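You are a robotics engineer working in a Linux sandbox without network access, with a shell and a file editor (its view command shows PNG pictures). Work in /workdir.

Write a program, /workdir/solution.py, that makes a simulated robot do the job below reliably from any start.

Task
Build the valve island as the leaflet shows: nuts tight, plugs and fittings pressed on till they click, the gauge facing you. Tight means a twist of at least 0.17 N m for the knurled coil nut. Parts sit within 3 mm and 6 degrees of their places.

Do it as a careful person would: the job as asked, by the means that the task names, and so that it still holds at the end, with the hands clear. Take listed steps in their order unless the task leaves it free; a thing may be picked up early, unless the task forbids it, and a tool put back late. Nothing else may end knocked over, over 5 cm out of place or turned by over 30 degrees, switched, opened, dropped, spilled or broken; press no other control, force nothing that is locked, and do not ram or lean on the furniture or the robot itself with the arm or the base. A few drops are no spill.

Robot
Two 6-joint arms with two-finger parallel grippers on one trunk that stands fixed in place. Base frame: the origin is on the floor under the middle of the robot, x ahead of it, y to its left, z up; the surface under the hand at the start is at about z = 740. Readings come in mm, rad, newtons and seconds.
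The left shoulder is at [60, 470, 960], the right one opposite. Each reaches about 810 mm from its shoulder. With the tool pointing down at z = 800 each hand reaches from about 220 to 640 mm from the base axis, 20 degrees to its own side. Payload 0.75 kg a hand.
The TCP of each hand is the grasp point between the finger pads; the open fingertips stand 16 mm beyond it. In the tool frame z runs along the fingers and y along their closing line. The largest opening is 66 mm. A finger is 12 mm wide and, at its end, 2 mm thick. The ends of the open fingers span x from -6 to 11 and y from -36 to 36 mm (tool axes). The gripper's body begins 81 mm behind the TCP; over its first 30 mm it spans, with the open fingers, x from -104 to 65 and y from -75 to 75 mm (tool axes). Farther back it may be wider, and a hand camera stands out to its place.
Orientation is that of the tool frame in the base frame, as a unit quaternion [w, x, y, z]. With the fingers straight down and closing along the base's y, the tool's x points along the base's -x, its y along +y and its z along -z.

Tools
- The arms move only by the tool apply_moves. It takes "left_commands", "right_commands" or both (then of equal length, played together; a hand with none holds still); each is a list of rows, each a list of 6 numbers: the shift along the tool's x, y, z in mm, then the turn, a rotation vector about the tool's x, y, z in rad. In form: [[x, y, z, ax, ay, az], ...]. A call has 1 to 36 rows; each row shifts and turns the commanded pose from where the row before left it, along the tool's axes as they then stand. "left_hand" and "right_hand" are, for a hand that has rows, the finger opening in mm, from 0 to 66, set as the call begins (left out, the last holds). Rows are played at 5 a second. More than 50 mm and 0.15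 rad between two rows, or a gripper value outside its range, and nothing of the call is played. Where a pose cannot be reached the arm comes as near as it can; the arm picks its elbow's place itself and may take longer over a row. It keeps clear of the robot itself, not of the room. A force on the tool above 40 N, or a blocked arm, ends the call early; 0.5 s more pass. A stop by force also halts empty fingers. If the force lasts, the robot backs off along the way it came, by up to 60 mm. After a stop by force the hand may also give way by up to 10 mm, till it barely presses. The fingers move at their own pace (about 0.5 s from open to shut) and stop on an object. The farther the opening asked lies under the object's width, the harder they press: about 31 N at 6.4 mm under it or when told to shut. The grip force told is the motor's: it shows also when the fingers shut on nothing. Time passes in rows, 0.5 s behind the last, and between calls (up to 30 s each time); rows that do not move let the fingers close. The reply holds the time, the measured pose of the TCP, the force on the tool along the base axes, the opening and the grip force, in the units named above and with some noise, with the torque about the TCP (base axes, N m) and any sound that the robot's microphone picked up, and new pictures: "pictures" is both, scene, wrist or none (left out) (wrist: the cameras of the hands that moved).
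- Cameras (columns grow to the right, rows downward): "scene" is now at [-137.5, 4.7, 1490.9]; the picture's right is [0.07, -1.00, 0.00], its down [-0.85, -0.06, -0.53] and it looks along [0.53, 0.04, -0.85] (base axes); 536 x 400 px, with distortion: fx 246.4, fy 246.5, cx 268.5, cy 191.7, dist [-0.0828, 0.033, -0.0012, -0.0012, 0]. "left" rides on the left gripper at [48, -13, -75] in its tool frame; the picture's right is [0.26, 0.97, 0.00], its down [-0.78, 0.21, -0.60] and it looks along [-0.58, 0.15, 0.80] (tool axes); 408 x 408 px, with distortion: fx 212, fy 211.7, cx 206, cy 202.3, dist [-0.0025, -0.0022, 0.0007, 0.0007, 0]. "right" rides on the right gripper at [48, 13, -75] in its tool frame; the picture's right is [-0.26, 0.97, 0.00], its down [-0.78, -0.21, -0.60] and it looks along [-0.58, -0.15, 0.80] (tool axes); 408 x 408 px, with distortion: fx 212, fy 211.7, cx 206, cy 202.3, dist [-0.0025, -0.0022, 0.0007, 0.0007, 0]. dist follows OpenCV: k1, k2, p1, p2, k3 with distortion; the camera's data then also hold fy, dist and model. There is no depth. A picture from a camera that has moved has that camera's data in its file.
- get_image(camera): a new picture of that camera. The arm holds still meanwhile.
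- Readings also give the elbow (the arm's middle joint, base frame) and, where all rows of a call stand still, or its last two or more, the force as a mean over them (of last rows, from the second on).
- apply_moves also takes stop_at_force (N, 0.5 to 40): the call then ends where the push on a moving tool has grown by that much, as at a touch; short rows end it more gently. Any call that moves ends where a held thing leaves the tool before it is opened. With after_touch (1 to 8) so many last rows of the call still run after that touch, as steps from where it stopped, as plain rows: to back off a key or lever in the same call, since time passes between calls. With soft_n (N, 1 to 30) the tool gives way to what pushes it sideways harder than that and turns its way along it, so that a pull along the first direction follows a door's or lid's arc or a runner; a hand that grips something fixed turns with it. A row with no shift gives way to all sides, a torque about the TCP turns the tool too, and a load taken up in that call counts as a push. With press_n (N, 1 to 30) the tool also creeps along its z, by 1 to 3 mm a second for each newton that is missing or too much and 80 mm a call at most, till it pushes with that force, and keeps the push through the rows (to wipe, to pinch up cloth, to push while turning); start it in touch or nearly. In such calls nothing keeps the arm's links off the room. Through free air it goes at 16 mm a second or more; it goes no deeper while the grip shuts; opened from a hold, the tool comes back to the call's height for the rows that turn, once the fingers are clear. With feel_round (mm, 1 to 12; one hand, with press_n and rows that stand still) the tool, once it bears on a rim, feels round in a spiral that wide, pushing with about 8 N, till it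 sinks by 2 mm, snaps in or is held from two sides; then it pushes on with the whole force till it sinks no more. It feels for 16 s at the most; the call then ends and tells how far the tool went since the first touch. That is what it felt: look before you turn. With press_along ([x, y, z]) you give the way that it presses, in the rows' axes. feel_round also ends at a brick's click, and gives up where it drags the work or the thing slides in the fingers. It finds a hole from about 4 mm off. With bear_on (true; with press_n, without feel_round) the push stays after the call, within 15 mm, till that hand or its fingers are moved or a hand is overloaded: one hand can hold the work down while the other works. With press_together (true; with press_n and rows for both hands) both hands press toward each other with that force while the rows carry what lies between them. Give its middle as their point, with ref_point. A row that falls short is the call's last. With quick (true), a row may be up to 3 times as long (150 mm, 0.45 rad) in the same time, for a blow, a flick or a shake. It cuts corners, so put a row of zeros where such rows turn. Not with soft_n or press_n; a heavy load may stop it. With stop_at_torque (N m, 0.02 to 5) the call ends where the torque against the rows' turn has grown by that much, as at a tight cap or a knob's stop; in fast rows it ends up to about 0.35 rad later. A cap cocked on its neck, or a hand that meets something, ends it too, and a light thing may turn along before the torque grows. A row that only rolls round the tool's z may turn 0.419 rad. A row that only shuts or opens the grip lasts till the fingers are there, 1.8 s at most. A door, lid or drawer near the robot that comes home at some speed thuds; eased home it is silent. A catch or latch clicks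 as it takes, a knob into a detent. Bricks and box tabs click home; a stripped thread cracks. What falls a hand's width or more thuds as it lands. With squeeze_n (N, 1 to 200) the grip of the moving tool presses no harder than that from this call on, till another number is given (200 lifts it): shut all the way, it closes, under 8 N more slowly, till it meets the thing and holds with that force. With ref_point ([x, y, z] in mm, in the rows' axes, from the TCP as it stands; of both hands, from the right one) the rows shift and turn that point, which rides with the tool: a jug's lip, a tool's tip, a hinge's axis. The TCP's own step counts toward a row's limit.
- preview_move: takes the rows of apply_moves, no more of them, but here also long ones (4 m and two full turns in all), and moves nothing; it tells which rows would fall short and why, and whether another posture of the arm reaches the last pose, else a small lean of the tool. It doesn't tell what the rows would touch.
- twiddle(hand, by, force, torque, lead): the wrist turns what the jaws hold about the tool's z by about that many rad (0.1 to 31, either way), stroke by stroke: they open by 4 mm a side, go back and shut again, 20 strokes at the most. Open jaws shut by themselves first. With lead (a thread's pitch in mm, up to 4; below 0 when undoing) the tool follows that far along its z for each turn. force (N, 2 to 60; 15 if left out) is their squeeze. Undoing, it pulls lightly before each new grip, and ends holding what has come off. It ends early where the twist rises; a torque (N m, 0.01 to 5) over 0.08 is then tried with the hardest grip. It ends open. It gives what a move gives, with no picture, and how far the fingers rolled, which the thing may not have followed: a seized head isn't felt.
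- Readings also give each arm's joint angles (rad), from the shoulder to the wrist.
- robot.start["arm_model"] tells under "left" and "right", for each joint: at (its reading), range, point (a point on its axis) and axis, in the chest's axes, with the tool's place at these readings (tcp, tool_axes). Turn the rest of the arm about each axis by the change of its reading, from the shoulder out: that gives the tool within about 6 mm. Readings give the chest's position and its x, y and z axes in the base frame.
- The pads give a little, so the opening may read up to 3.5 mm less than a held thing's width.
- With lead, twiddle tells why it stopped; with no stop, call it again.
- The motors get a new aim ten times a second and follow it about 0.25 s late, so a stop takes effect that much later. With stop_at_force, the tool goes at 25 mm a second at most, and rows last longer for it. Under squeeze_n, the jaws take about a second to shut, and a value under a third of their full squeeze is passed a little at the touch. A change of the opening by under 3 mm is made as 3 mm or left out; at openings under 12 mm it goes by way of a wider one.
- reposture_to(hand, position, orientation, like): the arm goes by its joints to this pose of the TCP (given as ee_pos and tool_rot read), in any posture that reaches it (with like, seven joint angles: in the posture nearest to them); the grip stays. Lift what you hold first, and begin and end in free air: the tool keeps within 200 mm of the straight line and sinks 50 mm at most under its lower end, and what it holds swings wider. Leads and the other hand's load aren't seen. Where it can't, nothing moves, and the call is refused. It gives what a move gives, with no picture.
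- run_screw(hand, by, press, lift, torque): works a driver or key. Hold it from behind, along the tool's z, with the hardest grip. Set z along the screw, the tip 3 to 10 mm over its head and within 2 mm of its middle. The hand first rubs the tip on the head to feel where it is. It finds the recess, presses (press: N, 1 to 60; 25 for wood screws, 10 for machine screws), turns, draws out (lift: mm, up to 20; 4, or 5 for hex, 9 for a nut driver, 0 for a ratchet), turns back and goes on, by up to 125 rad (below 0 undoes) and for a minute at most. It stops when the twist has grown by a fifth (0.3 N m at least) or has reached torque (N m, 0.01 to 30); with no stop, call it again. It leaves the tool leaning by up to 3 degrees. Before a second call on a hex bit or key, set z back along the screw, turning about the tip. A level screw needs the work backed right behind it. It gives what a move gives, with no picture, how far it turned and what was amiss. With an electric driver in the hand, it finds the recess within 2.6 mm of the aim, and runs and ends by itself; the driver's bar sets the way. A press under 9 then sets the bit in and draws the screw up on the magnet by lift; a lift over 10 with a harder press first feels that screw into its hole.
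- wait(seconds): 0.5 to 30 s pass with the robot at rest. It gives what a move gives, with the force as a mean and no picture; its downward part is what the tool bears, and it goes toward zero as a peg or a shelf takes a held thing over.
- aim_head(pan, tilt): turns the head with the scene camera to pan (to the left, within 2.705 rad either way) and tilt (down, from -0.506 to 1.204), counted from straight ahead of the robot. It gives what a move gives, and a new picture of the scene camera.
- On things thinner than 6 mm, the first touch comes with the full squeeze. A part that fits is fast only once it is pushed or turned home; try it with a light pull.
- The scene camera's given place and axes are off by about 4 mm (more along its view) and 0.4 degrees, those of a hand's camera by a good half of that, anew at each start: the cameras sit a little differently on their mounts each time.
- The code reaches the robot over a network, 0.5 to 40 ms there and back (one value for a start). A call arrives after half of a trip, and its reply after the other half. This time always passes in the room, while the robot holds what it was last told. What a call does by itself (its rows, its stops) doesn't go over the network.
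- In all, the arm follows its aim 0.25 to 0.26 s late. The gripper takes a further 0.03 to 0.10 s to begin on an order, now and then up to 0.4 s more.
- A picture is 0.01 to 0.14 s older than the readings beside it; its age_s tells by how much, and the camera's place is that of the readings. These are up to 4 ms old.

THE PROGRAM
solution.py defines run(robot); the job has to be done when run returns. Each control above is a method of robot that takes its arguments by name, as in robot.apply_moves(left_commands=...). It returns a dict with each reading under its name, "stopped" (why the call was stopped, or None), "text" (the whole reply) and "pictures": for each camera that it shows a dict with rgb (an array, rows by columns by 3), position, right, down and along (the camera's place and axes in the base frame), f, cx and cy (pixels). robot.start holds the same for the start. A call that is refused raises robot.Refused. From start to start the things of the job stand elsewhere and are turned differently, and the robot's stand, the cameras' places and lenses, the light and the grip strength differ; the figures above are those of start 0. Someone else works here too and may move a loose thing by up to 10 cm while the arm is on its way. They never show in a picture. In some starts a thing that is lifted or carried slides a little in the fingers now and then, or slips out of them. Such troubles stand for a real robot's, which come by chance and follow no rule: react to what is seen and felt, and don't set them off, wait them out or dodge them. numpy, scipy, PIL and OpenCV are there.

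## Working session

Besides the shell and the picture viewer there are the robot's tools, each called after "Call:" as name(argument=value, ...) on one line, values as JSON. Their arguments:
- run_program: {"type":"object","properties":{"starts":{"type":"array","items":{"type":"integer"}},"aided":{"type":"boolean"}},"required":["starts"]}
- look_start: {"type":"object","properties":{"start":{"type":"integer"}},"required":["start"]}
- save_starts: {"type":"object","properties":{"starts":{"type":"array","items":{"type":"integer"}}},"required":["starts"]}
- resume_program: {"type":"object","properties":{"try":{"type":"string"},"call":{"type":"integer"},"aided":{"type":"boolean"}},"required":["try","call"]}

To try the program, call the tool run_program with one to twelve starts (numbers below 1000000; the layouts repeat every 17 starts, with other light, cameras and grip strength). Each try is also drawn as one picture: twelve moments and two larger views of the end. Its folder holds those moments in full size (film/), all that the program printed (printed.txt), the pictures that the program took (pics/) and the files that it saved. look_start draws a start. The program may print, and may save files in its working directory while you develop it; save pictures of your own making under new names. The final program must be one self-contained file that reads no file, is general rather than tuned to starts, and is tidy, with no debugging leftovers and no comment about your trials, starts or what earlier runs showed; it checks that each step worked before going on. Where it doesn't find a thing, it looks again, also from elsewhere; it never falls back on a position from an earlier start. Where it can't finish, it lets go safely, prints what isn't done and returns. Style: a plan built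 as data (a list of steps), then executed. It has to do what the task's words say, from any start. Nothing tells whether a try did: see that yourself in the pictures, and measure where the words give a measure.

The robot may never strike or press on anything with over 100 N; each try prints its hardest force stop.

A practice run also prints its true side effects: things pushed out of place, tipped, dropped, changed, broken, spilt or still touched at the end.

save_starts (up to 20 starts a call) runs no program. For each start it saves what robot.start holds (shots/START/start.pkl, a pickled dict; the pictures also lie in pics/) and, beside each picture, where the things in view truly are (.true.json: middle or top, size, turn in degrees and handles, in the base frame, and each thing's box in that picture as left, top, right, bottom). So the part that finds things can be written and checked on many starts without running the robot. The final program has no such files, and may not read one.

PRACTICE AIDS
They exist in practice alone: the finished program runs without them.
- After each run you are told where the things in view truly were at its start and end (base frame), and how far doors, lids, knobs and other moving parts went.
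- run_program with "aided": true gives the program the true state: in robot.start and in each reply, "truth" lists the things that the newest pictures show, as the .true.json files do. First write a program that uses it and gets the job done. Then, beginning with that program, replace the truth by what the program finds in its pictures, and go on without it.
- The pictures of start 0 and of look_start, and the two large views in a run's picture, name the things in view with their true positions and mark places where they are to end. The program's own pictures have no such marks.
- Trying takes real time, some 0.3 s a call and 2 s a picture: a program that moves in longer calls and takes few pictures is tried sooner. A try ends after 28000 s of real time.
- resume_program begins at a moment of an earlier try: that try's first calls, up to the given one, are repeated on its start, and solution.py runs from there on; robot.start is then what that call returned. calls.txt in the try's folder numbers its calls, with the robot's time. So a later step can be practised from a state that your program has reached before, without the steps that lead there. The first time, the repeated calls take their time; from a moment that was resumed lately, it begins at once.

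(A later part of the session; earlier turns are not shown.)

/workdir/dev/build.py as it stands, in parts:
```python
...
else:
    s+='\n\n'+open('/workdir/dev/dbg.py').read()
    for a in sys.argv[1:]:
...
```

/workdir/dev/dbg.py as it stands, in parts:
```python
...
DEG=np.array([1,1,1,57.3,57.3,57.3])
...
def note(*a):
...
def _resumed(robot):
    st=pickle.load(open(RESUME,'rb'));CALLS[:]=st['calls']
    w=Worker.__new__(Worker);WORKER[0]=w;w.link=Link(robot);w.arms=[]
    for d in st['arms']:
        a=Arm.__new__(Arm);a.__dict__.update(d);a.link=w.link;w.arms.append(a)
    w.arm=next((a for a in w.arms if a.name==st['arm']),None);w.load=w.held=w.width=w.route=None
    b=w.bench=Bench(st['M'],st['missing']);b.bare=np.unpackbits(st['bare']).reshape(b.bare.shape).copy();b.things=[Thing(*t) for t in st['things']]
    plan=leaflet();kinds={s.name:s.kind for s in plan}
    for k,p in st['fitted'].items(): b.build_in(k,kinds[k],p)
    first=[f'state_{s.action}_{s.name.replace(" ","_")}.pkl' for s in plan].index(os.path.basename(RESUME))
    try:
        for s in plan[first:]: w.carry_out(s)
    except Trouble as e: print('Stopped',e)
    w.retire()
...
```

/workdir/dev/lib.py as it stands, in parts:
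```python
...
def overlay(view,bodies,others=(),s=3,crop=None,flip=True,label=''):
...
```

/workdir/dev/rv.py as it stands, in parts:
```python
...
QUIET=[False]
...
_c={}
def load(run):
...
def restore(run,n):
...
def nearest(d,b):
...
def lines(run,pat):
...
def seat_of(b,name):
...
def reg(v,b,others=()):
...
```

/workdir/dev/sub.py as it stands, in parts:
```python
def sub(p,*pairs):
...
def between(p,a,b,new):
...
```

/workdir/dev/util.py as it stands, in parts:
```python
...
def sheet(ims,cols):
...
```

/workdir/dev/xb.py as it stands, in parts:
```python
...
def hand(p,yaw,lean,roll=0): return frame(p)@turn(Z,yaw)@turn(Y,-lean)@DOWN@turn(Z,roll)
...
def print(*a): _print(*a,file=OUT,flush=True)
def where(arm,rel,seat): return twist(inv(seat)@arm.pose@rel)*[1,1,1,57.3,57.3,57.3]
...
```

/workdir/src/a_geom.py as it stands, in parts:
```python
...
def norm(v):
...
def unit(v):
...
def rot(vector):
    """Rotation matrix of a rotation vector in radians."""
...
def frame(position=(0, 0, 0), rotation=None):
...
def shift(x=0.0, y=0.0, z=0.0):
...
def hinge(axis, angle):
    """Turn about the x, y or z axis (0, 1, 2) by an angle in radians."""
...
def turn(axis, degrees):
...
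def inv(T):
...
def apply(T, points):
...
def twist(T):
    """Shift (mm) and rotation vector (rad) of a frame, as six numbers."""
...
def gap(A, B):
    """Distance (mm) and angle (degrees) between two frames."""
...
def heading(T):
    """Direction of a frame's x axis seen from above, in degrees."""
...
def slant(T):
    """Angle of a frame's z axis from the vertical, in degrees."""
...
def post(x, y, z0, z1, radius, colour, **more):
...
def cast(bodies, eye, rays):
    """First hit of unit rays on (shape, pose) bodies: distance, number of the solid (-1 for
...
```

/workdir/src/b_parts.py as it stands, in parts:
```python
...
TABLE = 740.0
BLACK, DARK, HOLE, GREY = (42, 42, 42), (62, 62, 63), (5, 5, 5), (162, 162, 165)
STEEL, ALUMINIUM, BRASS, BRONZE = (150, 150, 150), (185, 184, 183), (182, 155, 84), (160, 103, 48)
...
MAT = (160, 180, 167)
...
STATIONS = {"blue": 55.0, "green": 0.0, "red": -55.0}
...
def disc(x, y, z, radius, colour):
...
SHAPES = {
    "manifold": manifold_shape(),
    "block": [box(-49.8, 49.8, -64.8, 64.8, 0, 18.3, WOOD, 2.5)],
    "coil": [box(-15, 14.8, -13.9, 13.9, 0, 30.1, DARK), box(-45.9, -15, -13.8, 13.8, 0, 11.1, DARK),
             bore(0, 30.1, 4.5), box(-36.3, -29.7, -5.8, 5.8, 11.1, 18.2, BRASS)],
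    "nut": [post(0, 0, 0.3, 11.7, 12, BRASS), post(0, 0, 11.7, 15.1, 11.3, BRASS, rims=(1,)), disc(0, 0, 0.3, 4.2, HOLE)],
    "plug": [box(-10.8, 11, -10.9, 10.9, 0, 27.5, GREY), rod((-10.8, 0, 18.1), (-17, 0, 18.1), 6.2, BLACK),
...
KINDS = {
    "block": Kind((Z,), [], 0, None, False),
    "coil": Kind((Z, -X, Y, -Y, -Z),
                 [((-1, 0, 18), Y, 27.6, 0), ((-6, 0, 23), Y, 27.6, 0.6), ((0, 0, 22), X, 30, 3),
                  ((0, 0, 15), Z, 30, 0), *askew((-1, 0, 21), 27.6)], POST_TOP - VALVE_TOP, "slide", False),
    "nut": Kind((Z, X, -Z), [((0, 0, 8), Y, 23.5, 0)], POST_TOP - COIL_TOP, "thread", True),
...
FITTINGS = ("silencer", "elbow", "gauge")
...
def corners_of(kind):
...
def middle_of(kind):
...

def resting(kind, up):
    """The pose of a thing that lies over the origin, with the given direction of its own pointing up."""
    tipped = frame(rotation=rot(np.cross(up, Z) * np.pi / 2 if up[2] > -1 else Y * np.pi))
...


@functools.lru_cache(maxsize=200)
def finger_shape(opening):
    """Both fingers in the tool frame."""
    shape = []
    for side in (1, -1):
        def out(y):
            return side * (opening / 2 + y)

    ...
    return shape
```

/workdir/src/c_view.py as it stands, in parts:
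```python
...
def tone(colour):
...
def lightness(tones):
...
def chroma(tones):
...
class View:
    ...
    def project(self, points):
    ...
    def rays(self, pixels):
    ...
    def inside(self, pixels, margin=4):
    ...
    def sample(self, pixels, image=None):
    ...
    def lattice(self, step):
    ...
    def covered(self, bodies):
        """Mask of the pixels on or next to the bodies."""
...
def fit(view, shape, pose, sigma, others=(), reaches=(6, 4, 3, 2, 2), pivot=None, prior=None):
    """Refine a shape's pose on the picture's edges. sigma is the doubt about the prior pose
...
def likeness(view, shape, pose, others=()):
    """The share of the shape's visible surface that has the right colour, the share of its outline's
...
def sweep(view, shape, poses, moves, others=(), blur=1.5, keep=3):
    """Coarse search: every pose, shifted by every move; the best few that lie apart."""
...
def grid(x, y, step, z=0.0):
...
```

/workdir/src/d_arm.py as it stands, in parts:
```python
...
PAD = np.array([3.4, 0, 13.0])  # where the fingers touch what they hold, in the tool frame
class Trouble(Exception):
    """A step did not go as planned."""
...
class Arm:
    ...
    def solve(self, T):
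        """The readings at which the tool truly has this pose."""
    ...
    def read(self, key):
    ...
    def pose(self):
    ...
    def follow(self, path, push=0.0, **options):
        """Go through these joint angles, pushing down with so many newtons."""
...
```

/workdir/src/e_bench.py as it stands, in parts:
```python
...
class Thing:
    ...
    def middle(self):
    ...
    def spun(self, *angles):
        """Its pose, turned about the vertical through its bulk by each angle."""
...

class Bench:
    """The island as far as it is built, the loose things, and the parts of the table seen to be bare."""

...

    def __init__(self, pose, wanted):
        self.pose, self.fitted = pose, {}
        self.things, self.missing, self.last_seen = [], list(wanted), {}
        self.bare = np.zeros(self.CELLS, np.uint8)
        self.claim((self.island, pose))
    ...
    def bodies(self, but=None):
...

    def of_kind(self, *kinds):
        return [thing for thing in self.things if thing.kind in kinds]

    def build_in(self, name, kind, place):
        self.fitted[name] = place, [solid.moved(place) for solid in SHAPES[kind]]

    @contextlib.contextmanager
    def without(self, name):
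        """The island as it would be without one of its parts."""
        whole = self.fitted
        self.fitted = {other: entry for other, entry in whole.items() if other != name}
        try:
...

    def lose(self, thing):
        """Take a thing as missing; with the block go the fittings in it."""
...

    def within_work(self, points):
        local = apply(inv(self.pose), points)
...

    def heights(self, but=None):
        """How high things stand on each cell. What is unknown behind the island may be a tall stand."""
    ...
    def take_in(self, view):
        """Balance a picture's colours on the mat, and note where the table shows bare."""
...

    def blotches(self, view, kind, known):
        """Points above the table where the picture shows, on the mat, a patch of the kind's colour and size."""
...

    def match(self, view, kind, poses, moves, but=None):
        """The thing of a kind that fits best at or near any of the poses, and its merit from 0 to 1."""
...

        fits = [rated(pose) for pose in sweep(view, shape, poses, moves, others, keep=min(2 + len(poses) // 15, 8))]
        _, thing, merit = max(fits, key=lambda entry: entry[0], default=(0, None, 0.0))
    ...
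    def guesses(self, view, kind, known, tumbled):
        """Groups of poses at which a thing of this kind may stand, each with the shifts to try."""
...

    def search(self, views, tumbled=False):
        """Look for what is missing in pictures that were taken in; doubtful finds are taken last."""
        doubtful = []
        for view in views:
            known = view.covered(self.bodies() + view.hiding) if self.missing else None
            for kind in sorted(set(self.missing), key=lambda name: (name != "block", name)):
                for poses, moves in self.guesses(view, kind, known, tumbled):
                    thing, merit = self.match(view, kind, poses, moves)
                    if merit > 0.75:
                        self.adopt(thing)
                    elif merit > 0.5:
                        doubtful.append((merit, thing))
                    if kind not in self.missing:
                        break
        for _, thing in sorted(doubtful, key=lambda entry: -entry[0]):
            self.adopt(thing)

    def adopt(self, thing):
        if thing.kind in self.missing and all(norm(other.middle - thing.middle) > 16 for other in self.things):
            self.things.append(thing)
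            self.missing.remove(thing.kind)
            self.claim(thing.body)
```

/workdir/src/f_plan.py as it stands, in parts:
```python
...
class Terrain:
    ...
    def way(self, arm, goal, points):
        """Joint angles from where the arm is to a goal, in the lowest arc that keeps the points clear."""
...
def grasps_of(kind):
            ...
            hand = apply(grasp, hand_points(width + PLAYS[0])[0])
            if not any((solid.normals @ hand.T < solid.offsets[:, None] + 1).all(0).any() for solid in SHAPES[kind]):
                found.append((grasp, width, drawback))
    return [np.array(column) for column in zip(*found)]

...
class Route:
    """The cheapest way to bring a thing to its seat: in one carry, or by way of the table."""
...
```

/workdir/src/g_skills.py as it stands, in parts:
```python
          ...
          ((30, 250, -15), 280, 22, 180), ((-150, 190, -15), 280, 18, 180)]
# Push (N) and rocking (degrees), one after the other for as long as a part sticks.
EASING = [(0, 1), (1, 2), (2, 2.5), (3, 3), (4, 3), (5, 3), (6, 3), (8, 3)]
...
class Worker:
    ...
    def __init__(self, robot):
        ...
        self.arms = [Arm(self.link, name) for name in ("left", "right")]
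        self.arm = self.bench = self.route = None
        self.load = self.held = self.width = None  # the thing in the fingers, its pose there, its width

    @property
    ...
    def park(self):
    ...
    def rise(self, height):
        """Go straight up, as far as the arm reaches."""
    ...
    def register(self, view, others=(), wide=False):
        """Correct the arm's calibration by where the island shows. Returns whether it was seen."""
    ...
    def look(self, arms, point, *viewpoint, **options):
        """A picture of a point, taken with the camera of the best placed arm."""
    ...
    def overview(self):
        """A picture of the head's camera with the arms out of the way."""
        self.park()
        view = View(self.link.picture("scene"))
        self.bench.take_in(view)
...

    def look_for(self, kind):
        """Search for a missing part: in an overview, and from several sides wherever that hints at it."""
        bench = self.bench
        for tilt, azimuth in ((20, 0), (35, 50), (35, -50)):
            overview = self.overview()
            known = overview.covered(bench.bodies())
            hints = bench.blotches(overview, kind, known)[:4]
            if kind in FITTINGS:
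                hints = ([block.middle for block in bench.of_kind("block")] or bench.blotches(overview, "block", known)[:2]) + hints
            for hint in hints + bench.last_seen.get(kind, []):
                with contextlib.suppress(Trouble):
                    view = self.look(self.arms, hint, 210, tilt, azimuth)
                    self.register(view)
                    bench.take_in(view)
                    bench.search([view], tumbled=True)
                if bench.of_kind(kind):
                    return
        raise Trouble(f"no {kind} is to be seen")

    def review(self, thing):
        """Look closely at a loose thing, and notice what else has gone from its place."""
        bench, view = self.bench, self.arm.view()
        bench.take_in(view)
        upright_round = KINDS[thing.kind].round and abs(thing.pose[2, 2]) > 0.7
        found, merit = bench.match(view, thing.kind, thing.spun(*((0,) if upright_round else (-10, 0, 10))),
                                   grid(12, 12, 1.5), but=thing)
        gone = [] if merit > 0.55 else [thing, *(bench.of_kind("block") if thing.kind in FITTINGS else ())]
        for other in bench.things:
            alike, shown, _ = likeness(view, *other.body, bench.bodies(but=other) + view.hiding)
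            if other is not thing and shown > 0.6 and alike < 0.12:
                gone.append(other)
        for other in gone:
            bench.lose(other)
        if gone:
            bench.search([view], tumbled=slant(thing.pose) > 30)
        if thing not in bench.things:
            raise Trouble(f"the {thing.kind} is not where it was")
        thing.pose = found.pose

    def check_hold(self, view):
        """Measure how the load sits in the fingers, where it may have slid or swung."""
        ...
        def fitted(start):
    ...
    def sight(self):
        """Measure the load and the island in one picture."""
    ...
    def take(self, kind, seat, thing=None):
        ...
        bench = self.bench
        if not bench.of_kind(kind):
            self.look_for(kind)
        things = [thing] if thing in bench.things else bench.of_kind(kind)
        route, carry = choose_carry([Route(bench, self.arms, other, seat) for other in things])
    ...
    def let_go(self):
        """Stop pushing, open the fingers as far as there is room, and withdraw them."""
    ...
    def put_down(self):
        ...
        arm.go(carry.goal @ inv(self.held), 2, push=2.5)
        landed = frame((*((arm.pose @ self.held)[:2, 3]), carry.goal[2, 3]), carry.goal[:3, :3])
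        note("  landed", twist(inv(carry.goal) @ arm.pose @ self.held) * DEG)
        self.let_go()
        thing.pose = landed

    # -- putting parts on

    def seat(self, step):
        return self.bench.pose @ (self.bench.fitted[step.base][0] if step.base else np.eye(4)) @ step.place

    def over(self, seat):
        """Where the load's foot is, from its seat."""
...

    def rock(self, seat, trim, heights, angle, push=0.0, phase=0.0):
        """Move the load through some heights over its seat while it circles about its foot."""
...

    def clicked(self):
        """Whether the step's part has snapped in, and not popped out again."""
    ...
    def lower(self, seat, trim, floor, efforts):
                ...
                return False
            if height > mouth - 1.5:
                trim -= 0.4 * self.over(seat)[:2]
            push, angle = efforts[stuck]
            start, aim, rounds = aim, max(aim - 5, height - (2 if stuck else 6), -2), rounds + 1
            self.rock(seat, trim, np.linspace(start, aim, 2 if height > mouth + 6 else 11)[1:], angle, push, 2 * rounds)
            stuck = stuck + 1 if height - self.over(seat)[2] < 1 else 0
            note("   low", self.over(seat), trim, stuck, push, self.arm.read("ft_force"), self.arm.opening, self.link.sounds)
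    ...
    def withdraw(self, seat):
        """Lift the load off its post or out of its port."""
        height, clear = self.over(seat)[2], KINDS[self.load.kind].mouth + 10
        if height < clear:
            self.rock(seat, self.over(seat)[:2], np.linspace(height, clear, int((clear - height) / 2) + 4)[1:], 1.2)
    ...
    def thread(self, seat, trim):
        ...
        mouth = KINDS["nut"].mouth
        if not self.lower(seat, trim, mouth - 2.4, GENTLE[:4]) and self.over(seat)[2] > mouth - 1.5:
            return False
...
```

```bash
cd /workdir && cat > tmp/c.py <<'E'
exec(open('/workdir/dev/rv.py').read())
ims=[]
for run,n in (('027_start12',94),('027_start16',50),('027_start12',63)):
    d,v,b=restore(run,n);t=nearest(d,b);t.pose=frame((*t.middle[:2],740))
    f,m=b.match(v,t.kind,t.spun(0),grid(12,12,1.5),but=t)
    others=b.bodies(t)+v.hiding
    s=fit(v,t.shape,f.pose,(4,4,1.2,.7,.7,8),others,(2,2))
    print(run,n,t.kind,m,s.share,s.count,likeness(v,t.shape,f.pose,others))
    ims.append(cv2.resize(overlay(v,[f.body],others,s=6,crop=15),(420,420)))
for run,n in (('027_start12',66),('027_start16',56),('027_start16',51)):
    d,v,b=restore(run,n);k,held=d['load']
    ims.append(cv2.resize(overlay(v,[(SHAPES[k],d['tool']@held)],v.hiding,s=6,crop=15),(420,420)))
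cv2.imwrite('/workdir/tmp/o.png',np.vstack([np.hstack(ims[:3]),np.hstack(ims[3:])]))
E
python tmp/c.py; cat dev/dims.py | head -60
```

```text
  match nut 0.64 (array([ 462.33, -238.79,  739.48]), 0, 0)
027_start12 94 nut 0.6440677966101694 0.6440677966101694 38 (np.float64(0.8930348258706468), np.float64(1.0), np.float64(1171.2555759534562))
  match nut 0.6 (array([ 382.34, -328.28,  739.92]), 0, 0)
027_start16 50 nut 0.6004177227072186 0.6415094339622641 34 (np.float64(0.6592039800995025), np.float64(1.0), np.float64(1122.4446713520338))
  match nut 1.0 (array([ 449.36, -199.21,  738.23]), 0, 0)
027_start12 63 nut 1.0 1.0 79 (np.float64(0.9595238095238096), np.float64(1.0), np.float64(2274.2427477214783))
exec(open('/workdir/dev/rv.py').read())
def gather(runs,kind,hold=True):
    out=[]
    for run in runs:
        for n,l in lines(run,r'^inspect .*'+kind):
            name=re.match(r'inspect (.*?) [01]\.',l)[1];z=float(l.split('[')[1].split()[2])
            d,v,b=restore(run,n);b.fitted.pop(name,None);k=STEPS[name].kind
            known=not(k=='nut' and z>0.3)
            p=seat_of(b,name)@shift(z=0 if known else z);s=reg(v,b,[(SHAPES[k],p)])
            if s.share>.6: out.append((v,p,v.hiding+b.bodies(),np.array([.4,.4,.25 if known else 3,.01,.01,.04]),k,f'{run} {n}'))
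        if hold:
            for n,l in lines(run,r'^hold'):
                d=load(run)[n]
                if d['load'] and kind in d['load'][0]:
                    d,v,b=restore(run,n);k=d['load'][0];o=v.hiding+b.bodies()
                    p=fit(v,SHAPES[k],d['tool']@d['load'][1],(2,1,2,3,5,3),o,(8,6,4,3,2,2),d['tool']@frame(PAD)).pose
                    out.append((v,p,o,np.array([3,3,3,.03,.03,.04]),k,f'{run} {n} hold'))
    return out
def bundle(data,make,x0,sig=1.0,rounds=4):
    x0=np.array(x0,float);x=x0.copy();st=np.zeros((len(data),6));N=len(x)
    for it in range(rounds):
        S=make(x);Sd=[make(x+1e-3*e) for e in np.eye(N)];rows=[]
        for (v,p0,o,sg,k,_),s in zip(data,st):
            p=p0@untwist(s);pts,tan,ex,idx=visible_edges(v,S,p,o)
            px,nr=v.across(apply(p,pts),tan@p[:3,:3].T);off,strg=find_edges(v,px,nr,ex,3 if it<2 else 2)
            eye=apply(inv(p),v.pose[:3,3]);J=[]
            n0=sum(len(a.outline(eye)[0]) for a in S)
            for S2 in Sd:
                q=np.vstack([a.outline(eye)[0] for a in S2])
                J.append(((v.project(apply(p,q[idx]))-px)*nr).sum(1)/1e-3 if len(q)==n0 else 0*off)
            K=[((v.project(apply(p0@untwist(s+d),pts))-px)*nr).sum(1)/d.max() for d in np.diag([1e-2]*3+[1e-4]*3)]
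            rows.append((np.array(J).T,np.array(K).T,off,np.clip((strg-.02)/.15,0,1)))
        dx=np.zeros(N);ds=np.zeros_like(st)
        for w in (2,1.4,1,.7,.6):
            A=np.eye(N)/sig**2;g=-(x-x0)/sig**2;keep=[]
            for (J,K,off,tr),D,s,e in zip(rows,data,st,ds):
                W=tr/(1+((off-J@dx-K@e)/w)**2)**2/3
                C=np.linalg.inv((K.T*W)@K+np.diag(D[3]**-2.));B=(J.T*W)@K;h=(K.T*W)@off-s/D[3]**2
                A+=(J.T*W)@J-B@C@B.T;g+=(J.T*W)@off-B@C@h;keep.append((C,B,h))
            dx=np.linalg.solve(A,g);ds=np.array([C@(h-B.T@dx) for C,B,h in keep])
        x+=dx;st+=ds
        r=np.concatenate([np.abs(off-J@dx-K@e)<1 for (J,K,off,tr),e in zip(rows,ds)])
        print(it,x,'agree',round(r.mean(),3))
    print('sd',np.sqrt(np.diag(np.linalg.inv(A))))
    kn=np.array([D[3][2]<1 for D in data]);print('mean offset',st[kn].mean(0)*DEG,'sd',st[kn].std(0)*DEG)
    return x,st
def freez(data,S):
    print('free z',np.array([twist(inv(p)@fit(v,S,p,(1,1,3,1.5,1.5,4),o,(5,4,3,2,2)).pose)[2] for v,p,o,sg,*_ in data if sg[2]<1]))
RUNS=[f'023_start{s}' for s in range(4)]
```

View /workdir/tmp/o.png

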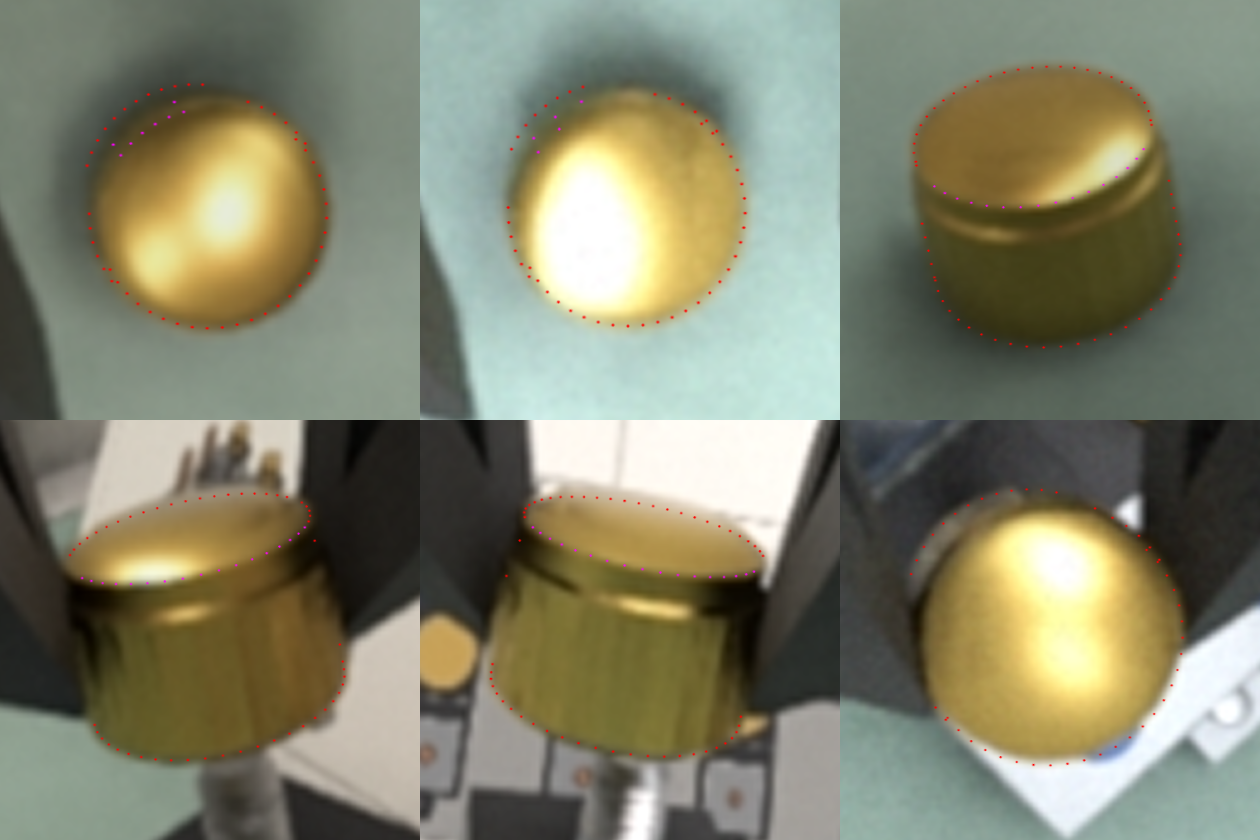

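```bash
cd /workdir && cat > tmp/d.py <<'E'
exec(open('/workdir/dev/dims.py').read())
import collections
QUIET[0]=True
runs=[f.split('/')[-1] for f in sorted(glob.glob('/workdir/runs/02[567]_start*'))]
H=[]
for run in runs:
    by=collections.defaultdict(list)
    for n,t in lines(run,'^low'): by[n].append(np.array(t[t.index('[')+1:t.index(']')].split(),float))
    for n,os_ in by.items():
        d=load(run)[n]
        if not d['load'] or d['load'][0]!='nut': continue
        eng=[o for o in os_ if o[2]<9.3]
        if not eng: continue
        d,v,b=restore(run,n);o=v.hiding+b.bodies();v.tones=v.plain=None
        p=fit(v,SHAPES['nut'],d['tool']@d['load'][1],(2,1,2,3,5,3),o,(8,6,4,3,2,2),d['tool']@frame(PAD)).pose
        H.append((v,p,p@shift(*-eng[0][:2]),o,d['tool'],eng[0][2]))
    _c.clear()
def make(x): return [post(0,0,x[0],x[1],x[2],BRASS),post(0,0,x[1],x[3],x[4],BRASS,rims=(1,)),disc(0,0,x[0],4.2,HOLE)]
print('engaged z',np.percentile([h[5] for h in H],[0,10,50,90,100]))
for x in ([.3,11.7,12,15.1,11.3],[.3,11.55,11.83,14.9,11.14],[.3,11.7,11.85,15.1,11.1],[.6,11.7,11.85,15.1,11.1],[.6,11.7,11.8,15.2,11.1],[.3,11.7,12,15.1,11.0],[0.6,11.7,12,15.1,11.3]):
    S=make(x);E=[]
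    for v,p,true,o,tool,_ in H:
        s=fit(v,S,true,(2,1,2,3,5,3),o,(8,6,4,3,2,2),tool@frame(PAD));s=fit(v,S,s.pose,(2,1,2,3,5,3),o,(8,6,4,3,2,2),tool@frame(PAD))
        up=true[:3,2];away=true[:3,3]-v.pose[:3,3];away=unit(away-up*(away@up));e=s.pose[:3,3]-true[:3,3]
        E.append((e@away,e@up,s.share,gap(s.pose,true)[1]))
    print(x,np.mean(E,0),np.std(E,0))
E
python tmp/d.py; grep -h -B3 "lost " runs/02[567]_start*/out.txt | grep -A1 -E "match .* (0\.[6-9]|1\.0)" | grep lost | wc -l
```

```text
engaged z [5.82 6.59 7.22 8.73 9.25]
[0.3, 11.7, 12, 15.1, 11.3] [ 1.34 -0.01  0.92  0.62] [0.61 0.16 0.04 1.73]
[0.3, 11.55, 11.83, 14.9, 11.14] [0.16 0.76 0.92 0.65] [0.65 0.21 0.04 1.74]
[0.3, 11.7, 11.85, 15.1, 11.1] [0.77 0.36 0.92 0.89] [0.59 0.18 0.05 1.55]
[0.6, 11.7, 11.85, 15.1, 11.1] [-0.07  0.67  0.93  0.7 ] [0.67 0.22 0.04 1.75]
[0.6, 11.7, 11.8, 15.2, 11.1] [0.05 0.54 0.92 0.73] [0.64 0.24 0.05 1.72]
[0.3, 11.7, 12, 15.1, 11.0] [1.18 0.26 0.89 1.2 ] [0.57 0.11 0.05 1.  ]
[0.6, 11.7, 12, 15.1, 11.3] [0.48 0.31 0.91 0.97] [0.75 0.21 0.04 1.71]
2
```

```bash
cd /workdir && cat > tmp/d.py <<'E'
exec(open('/workdir/dev/dims.py').read())
QUIET[0]=True
runs=[f.split('/')[-1] for f in sorted(glob.glob('/workdir/runs/02[567]_start*'))]
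def make(x): return [post(0,0,x[0],x[1],x[2],BRASS),post(0,0,x[1],x[3],x[4],BRASS,rims=(1,)),disc(0,0,x[0],4.2,HOLE)]
XS=([.3,11.7,12,15.1,11.3],[.6,11.7,11.85,15.1,11.15]);R={'first':[],'last':[]}
for run in runs:
    for col in STATIONS:
        L=lines(run,f'^inspect {col} nut')
        for key,(n,l) in (('first',L[0]),('last',L[-1])) if L else ():
            z=float(l.split('[')[1].split()[2]);d,v,b=restore(run,n);b.fitted.pop(col+' nut',None)
            seat=seat_of(b,col+' nut');p=seat@shift(z=z);reg(v,b,[(SHAPES['nut'],p)])
            R[key].append([np.r_[twist(inv(seat)@(s:=fit(v,make(x),p,(1,1,3,1.5,1.5,4),v.hiding+b.bodies(),(5,4,3,2,2))).pose)[:3],s.share] for x in XS])
    _c.clear()
for k,r in R.items():
    r=np.array(r);print(k,r.mean(0),r.std(0),r[...,2].min(0),r[...,2].max(0),sep='\n')
E
python tmp/d.py; grep -B3 "lost " runs/02[567]_start*/out.txt | grep -A1 -E "match .* (0\.[6-9]|1\.0) " | grep lost
```

```text
first
[[ 0.5   0.06  7.1   0.98]
 [-0.38 -0.07  7.96  0.98]]
[[0.23 0.25 0.31 0.02]
 [0.26 0.26 0.23 0.02]]
[6.51 7.38]
[7.75 8.58]
last
[[ 0.29  0.25  0.    0.93]
 [-0.13 -0.38  0.19  0.92]]
[[0.47 0.32 0.23 0.04]
 [0.23 0.35 0.15 0.05]]
[-0.43 -0.16]
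[0.69 0.61]
runs/027_start11/out.txt:[92 p17 t155 c13] lost coil
```

```bash
cd /workdir && cp -r src tmp/src_027 && cat > tmp/e.py <<'E'
exec(open('/workdir/dev/sub.py').read())
sub('src/b_parts.py',
'''    "nut": [post(0, 0, 0.3, 11.7, 12, BRASS), post(0, 0, 11.7, 15.1, 11.3, BRASS, rims=(1,)), disc(0, 0, 0.3, 4.2, HOLE)],''',
'''    "nut": [post(0, 0, 0.6, 11.7, 11.9, BRASS), post(0, 0, 11.7, 15.1, 11.2, BRASS, rims=(1,)),
            disc(0, 0, 0.6, 4.2, HOLE)],''')
between('src/b_parts.py','def resting(','@functools.lru_cache(maxsize=200)','''def tipped(kind, up):
    """The pose of a thing with its middle at the origin and the given direction of its own pointing up."""
    axis = unit(np.cross(up, Z)) if abs(up[2]) < 1 else Y
    return frame(rotation=rot(axis * math.acos(up[2]))) @ frame(-middle_of(kind))


def resting(kind, up):
    """The same pose, with the thing lying over the origin."""
    return shift(z=-apply(tipped(kind, up), corners_of(kind))[:, 2].min()) @ tipped(kind, up)


def every_way(kind):
    """Poses about the origin that cover all the ways in which a thing can be turned."""
    if KINDS[kind].round:
        ups = [turn(Y, angle)[:3, 2] for angle in range(15, 180, 15)]
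    else:
        ups = [(turn(Z, 137.5 * k) @ hinge(1, math.acos((k - 24.5) / 25)))[:3, 2] for k in range(50)]
    return [turn(Z, angle) @ tipped(kind, up) for up in (*KINDS[kind].rests, *ups) for angle in range(0, 360, 15)]


''')
sub('src/f_plan.py',
'''            if not any((solid.normals @ hand.T < solid.offsets[:, None] + 1).all(0).any() for solid in SHAPES[kind]):
                found.append((grasp, width, drawback))
''','''            sight = unit(apply(grasp, CAMERA) - point)
            end_on = 30 * max(abs(sight[2]) - 0.8, 0) * KINDS[kind].round  # so seen, its pose is hard to measure
            if not any((solid.normals @ hand.T < solid.offsets[:, None] + 1).all(0).any() for solid in SHAPES[kind]):
                found.append((grasp, width, drawback + end_on))
''')
sub('src/d_arm.py','''in the tool frame

''','''in the tool frame
CAMERA = np.array([48.0, 0, -75])

''')
sub('src/e_bench.py',
'''        self.things, self.missing, self.last_seen = [], list(wanted), {}
''','''        self.things, self.missing = [], list(wanted)
        self.last_seen, self.unsought = {}, set(wanted)
''',
'''    def of_kind(self, *kinds):
        return [thing for thing in self.things if thing.kind in kinds]
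''','''    def of_kind(self, *kinds):
        return [thing for thing in self.things if thing.kind in kinds]

    def together(self, thing):
        """A thing and whatever moves with it: the block and the fittings in it go as one."""
        for block in self.of_kind("block"):
            group = [block] + [fitting for fitting in self.of_kind(*FITTINGS) if gap(fitting.pose, block.pose)[0] < 55]
            if thing in group:
                return group
        return [thing]
''')
between('src/e_bench.py','    def lose(','    def within_work','''    def lose(self, *things):
        for thing in things:
            if thing in self.things:
                note("lost", thing.kind)
                self.things.remove(thing)
                self.missing.append(thing.kind)
                self.unsought.add(thing.kind)
                self.last_seen[thing.kind] = [np.r_[thing.middle[:2], TABLE + 15]]

''')
sub('src/e_bench.py',
'''    def heights(self, but=None):''','''    def distrust(self, point):
        """Something unknown lies at about this point."""
        cv2.circle(self.bare, np.int32(point[:2] - self.CORNER)[::-1].tolist(), 45, 0, -1)

    def heights(self, but=None):''',
'''    def blotches(self''','''    def vacated(self, view):
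        """The loose things in whose places the picture shows bare mat."""
        gone = []
        for thing in self.things:
            bulk = thing.shape[0]
            pixels = view.project(apply(thing.pose, 0.7 * bulk.corners + 0.3 * bulk.centre))
            if (view.inside(pixels) & view.sample(pixels[None], np.uint8(view.plain))[0]).mean() > 0.85:
                gone.append(thing)
        return gone

    def blotches(self''')
between('src/e_bench.py','    def match(','        fits = [rated(pose) for','''    def rate(self, view, kind, pose, sigma, but=None):
        """Fit a kind at a pose: the weight of the evidence for it, the thing, and its merit from 0 to 1."""
        shape, others = SHAPES[kind], self.bodies(but) + view.hiding
        seen = fit(view, shape, pose, sigma, others, (5, 3, 2, 2), pivot=frame(apply(pose, middle_of(kind))))
        alike, shown, area = likeness(view, shape, seen.pose, others)
        merit = seen.share * min(alike + 0.25, 1) * min(shown + 0.35, 1) * min(seen.count / 25, 1)
        evidence = (seen.share * alike) ** 2 * (seen.count * area) ** 0.5 * (1 if slant(pose) < 30 else 0.9)
        return evidence, Thing(kind, seen.pose), merit

    def match(self, view, kind, poses, moves, but=None):
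        """The thing of a kind that fits best at or near any of the poses, and its merit."""
        shape, others = SHAPES[kind], self.bodies(but) + view.hiding
        rated = functools.partial(self.rate, view, kind, sigma=(4, 4, 1.2, 0.7, 0.7, 8), but=but)
''')
between('src/e_bench.py','    def search(','    def adopt','''    def search(self, views, tumbled=False):
        """Look for what is missing in pictures that were taken in. Doubtful finds are taken last, and
        only of things that stand upright."""
        doubtful = []
        for view in views:
            known = view.covered(self.bodies() + view.hiding) if self.missing else None
            for kind in block_first(self.missing):
                for poses, moves in self.guesses(view, kind, known, tumbled):
                    thing, merit = self.match(view, kind, poses, moves)
                    if merit > 0.75:
                        self.adopt(thing)
                    elif merit > 0.5 and not tumbled:
                        doubtful.append((merit, thing))
                    if kind not in self.missing:
                        break
        for _, thing in sorted(doubtful, key=lambda entry: -entry[0]):
            self.adopt(thing)

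    def oddness(self, view, kind, points):
        """How much the picture shows, about each point, of the kind's colours in place of those expected."""
        pixels, bodies = view.lattice(2), self.bodies()
        _, struck, facing = cast(bodies, view.pose[:3, 3], view.rays(pixels))
        tones = view.sample(pixels, view.tones).reshape(-1, 3)

        def unlike(colour, shade):
            return norm(chroma(tones - tone(colour))) + 0.3 * np.abs(lightness(tones - tone(colour)) + shade)

        expected = np.array([solid.colour for shape, _ in bodies for solid in shape] + [MAT])[struck]
        own = np.min([unlike(solid.colour, 0.2) for solid in SHAPES[kind]], 0)
        odd = (own < 0.3) & (own + 0.08 < unlike(expected, 0.6 * (1 - facing[:, 2].clip(0))))
        odd = np.where(view.covered(view.hiding)[::2, ::2], 0.3, odd.reshape(pixels.shape[:2]))
        return view.sample(view.project(points) / 2, cv2.GaussianBlur(np.float32(np.pad(odd[1:-1, 1:-1], 1)), (0, 0), 5))

    def rummage(self, views, kind, near):
        """Look about a point, in several pictures at once, for a thing that lies anyhow on anything."""
        points = (grid(100, 100, 4) + (*near[:2], TABLE))[:, None] + np.outer(range(8, 120, 4), Z)
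        odd = np.array([self.oddness(view, kind, points) for view in views])
        rank, finds = odd.prod(0), []
        for _ in range(2):
            peak = np.unravel_index(rank.argmax(), rank.shape)
            rank[norm(points - points[peak]) < 35] = 0
            view, poses = views[odd[(..., *peak)].argmax()], frame(points[peak]) @ every_way(kind)
            for pose in sweep(view, SHAPES[kind], poses, grid(14, 14, 2), self.bodies() + view.hiding, keep=15):
                for doubt, other in itertools.product((6, 4, 2, 1), [view, *views]):
                    pose = self.rate(other, kind, pose, doubt * np.array([1, 1, 1, 2, 2, 2]))[1].pose
                evidence, _, merits = zip(*(self.rate(other, kind, pose, (1, 1, 1, 0.5, 0.5, 0.5)) for other in views))
                finds.append((sum(evidence) * np.mean(merits), np.median(merits), Thing(kind, pose)))
            _, merit, thing = max(finds, key=lambda entry: entry[0])
            note("  rummage", kind, points[peak], round(merit, 2), thing.middle, round(slant(thing.pose)))
            if merit > 0.7:
                break
        if merit > 0.5:
            self.adopt(thing)

''')
sub('src/e_bench.py','''class Bench:''','''def block_first(kinds):
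    return sorted(set(kinds), key=lambda kind: (kind != "block", kind))


class Bench:''')
sub('src/g_skills.py',
'''# Push (N)''','''# Tilts from the vertical, and azimuths, from which a missing thing is looked for in turn.
VIEWPOINTS = [(15, 0), (35, 55), (35, -55), (45, 0), (25, 80), (25, -80), (8, 40)]
# Push (N)''',
'''        self.arm = self.bench = self.route = None
''','''        self.arm = self.bench = self.route = None
        self.viewpoints = itertools.cycle(VIEWPOINTS)
''',
'''        """A picture of the head's camera with the arms out of the way."""
        self.park()
''','''        """A picture of the head's camera."""
''')
between('src/g_skills.py','    def look_for(','    def check_hold','''    def look_for(self, kind):
        """Search for a missing thing: in an overview, and from several sides wherever that hints at it."""
        self.park()
        bench, overview = self.bench, self.overview()
        known, missing = overview.covered(bench.bodies()), bench.missing.count(kind)
        hints = bench.blotches(overview, kind, known)[:4] + bench.last_seen.get(kind, [])
        if kind in FITTINGS:
            hints += [block.middle for block in bench.of_kind("block")]
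        series = [(hint, []) for hint in hints]
        for viewpoint, (hint, views) in itertools.product(itertools.islice(self.viewpoints, 3), series):
            with contextlib.suppress(Trouble):
                views.append(self.look(self.arms, hint, 210, *viewpoint))
                self.register(views[-1])
                bench.take_in(views[-1])
                bench.search(views[-1:], tumbled=True)
            if bench.missing.count(kind) < missing:
                return
        for hint, views in reversed(series):
            if len(views) > 1 and bench.missing.count(kind) == missing:
                bench.rummage(views, kind, hint)

    def take_stock(self, needed):
        """Look once for whatever has gone missing, so that the hands keep clear of it, and again for
        the kind that is needed."""
        bench = self.bench
        for kind in block_first(bench.unsought | ({needed} if not bench.of_kind(needed) else set())):
            if kind in bench.missing:
                self.look_for(kind)
        bench.unsought.clear()
        if not bench.of_kind(needed):
            raise Trouble(f"no {needed} is to be seen")

    def review(self, thing):
        """Look closely at a loose thing, and notice what else has gone from its place."""
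        bench, view = self.bench, self.arm.view()
        bench.take_in(view)
        upright_round = KINDS[thing.kind].round and abs(thing.pose[2, 2]) > 0.95
        found, merit = bench.match(view, thing.kind, thing.spun(*((0,) if upright_round else (-10, 0, 10))),
                                   grid(12, 12, 1.5), but=thing)
        gone = [thing] * (merit < 0.55) + bench.vacated(view) + bench.vacated(self.overview())
        for other in gone:
            bench.lose(*bench.together(other))
        if gone:
            bench.search([view], tumbled=True)
            raise Trouble(f"the {gone[0].kind} is not where it was")
        thing.pose = found.pose

''')
sub('src/g_skills.py',
'''        if not bench.of_kind(kind):
            self.look_for(kind)
        things''','''        self.take_stock(kind)
        things''',
'''        landed = frame((*((arm.pose @ self.held)[:2, 3]), carry.goal[2, 3]), carry.goal[:3, :3])
        note("  landed", twist(inv(carry.goal) @ arm.pose @ self.held) * DEG)
        self.let_go()
        thing.pose = landed
''','''        note("  landed", twist(inv(carry.goal) @ arm.pose @ self.held) * DEG)
        x, y, z = (arm.pose @ self.held)[:3, 3]
        if z > carry.goal[2, 3] + 6:
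            self.bench.distrust(apply(carry.goal, middle_of(thing.kind)))
            self.route = Route(self.bench, self.arms, thing, self.route.seats[0])
            self.rise(25)
            raise Trouble(f"something lies where the {thing.kind} was to be set down")
        self.let_go()
        thing.pose = frame((x, y, carry.goal[2, 3]), carry.goal[:3, :3])
''')
between('src/g_skills.py','    def rock(','    def clicked','''    def rock(self, seat, trim, heights, angle, push=0.0, phase=0.0, radius=0.0):
        """Move the load through some heights over its seat, while it wobbles about its foot by an angle
        and the foot feels round in a circle."""
        path, count = [], len(heights)
        for number, height in enumerate(heights, 1):
            swell, turned = min(1, number / 2, (count - number) / 2), 0.8 * number + phase
            spoke = swell * np.array([math.cos(turned), math.sin(turned), 0.4 * math.sin(1.7 * turned)])
            foot = frame((*(trim + radius * spoke[:2]), height), rot(math.radians(angle) * spoke))
            path.append(self.arm.solve(seat @ foot @ inv(self.held)))
        self.arm.follow(path, push)

''')
sub('src/g_skills.py',
'''            if height > mouth - 1.5:
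                trim -= 0.4 * self.over(seat)[:2]
            push, angle = efforts[stuck]
''','''            outside = height > mouth - 1.5
            if outside and not stuck:
                trim -= 0.4 * self.over(seat)[:2]
            (push, angle), radius = efforts[stuck], min(0.8 * stuck, 3) * outside
''',
'''            self.rock(seat, trim, np.linspace(start, aim, 2 if height > mouth + 6 else 11)[1:], angle, push, 2 * rounds)
''','''            heights = np.linspace(start, aim, 2 if height > mouth + 6 else 11)[1:]
            self.rock(seat, trim, heights, angle, push, 2 * rounds, radius)
''',
'GENTLE[:4]','GENTLE[:5]',
'''        height, clear = self.over(seat)[2], KINDS[self.load.kind].mouth + 10
''','''        seat = seat @ turn(Z, heading(inv(seat) @ self.arm.pose @ self.held))
        height, clear = self.over(seat)[2], KINDS[self.load.kind].mouth + 10
''')
sub('dev/dbg.py',"w.load=w.held=w.width=w.route=None","w.load=w.held=w.width=w.route=None;w.viewpoints=itertools.cycle(VIEWPOINTS)")
E
python tmp/e.py && python dev/build.py && cat > tmp/r.py <<'E'
exec(open('/workdir/dev/rv.py').read())
ims=[]
for a in sys.argv[1:]:
    run,kind,ns,xy=a.split(':');R=[restore(run,int(n)) for n in ns.split(',')];b=R[-1][2];b.missing=[kind];t0=time.time()
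    views=[r[1] for r in R];b.rummage(views,kind,np.array(xy.split(','),float));print(round(time.time()-t0),'s')
    if not b.missing: ims+=[cv2.resize(overlay(v,[b.things[-1].body],v.hiding,s=5,crop=20),(360,360)) for v in views]
cv2.imwrite('/workdir/tmp/o.png',sheet(ims,3))
E
python - <<'E'
import pickle
for run,r in (('027_start14',range(109,120)),('027_start11',range(19,26))):
    print([(v['n'],v['arm']) for v in pickle.load(open(f'/workdir/runs/{run}/views.pkl','rb')) if v['n'] in r])
E
python tmp/r.py 027_start14:gauge:110,113,116:650,-270 "027_start11:green valve:21,22,24:450,30"
```

```text
[(109, 'scene'), (110, 'right'), (111, 'right'), (112, 'scene'), (113, 'right'), (114, 'right'), (115, 'scene'), (116, 'right'), (117, 'right'), (118, 'scene'), (119, 'right')]
[(19, 'right'), (20, 'scene'), (21, 'left'), (22, 'right'), (23, 'scene'), (24, 'left'), (25, 'right')]
  rummage gauge [ 654. -250.  780.] 0.96 [ 649.9  -249.63  768.3 ] 29
13 s
  rummage green valve [442.  14. 772.] 0.91 [446.78  20.   761.55] 18
17 s
```

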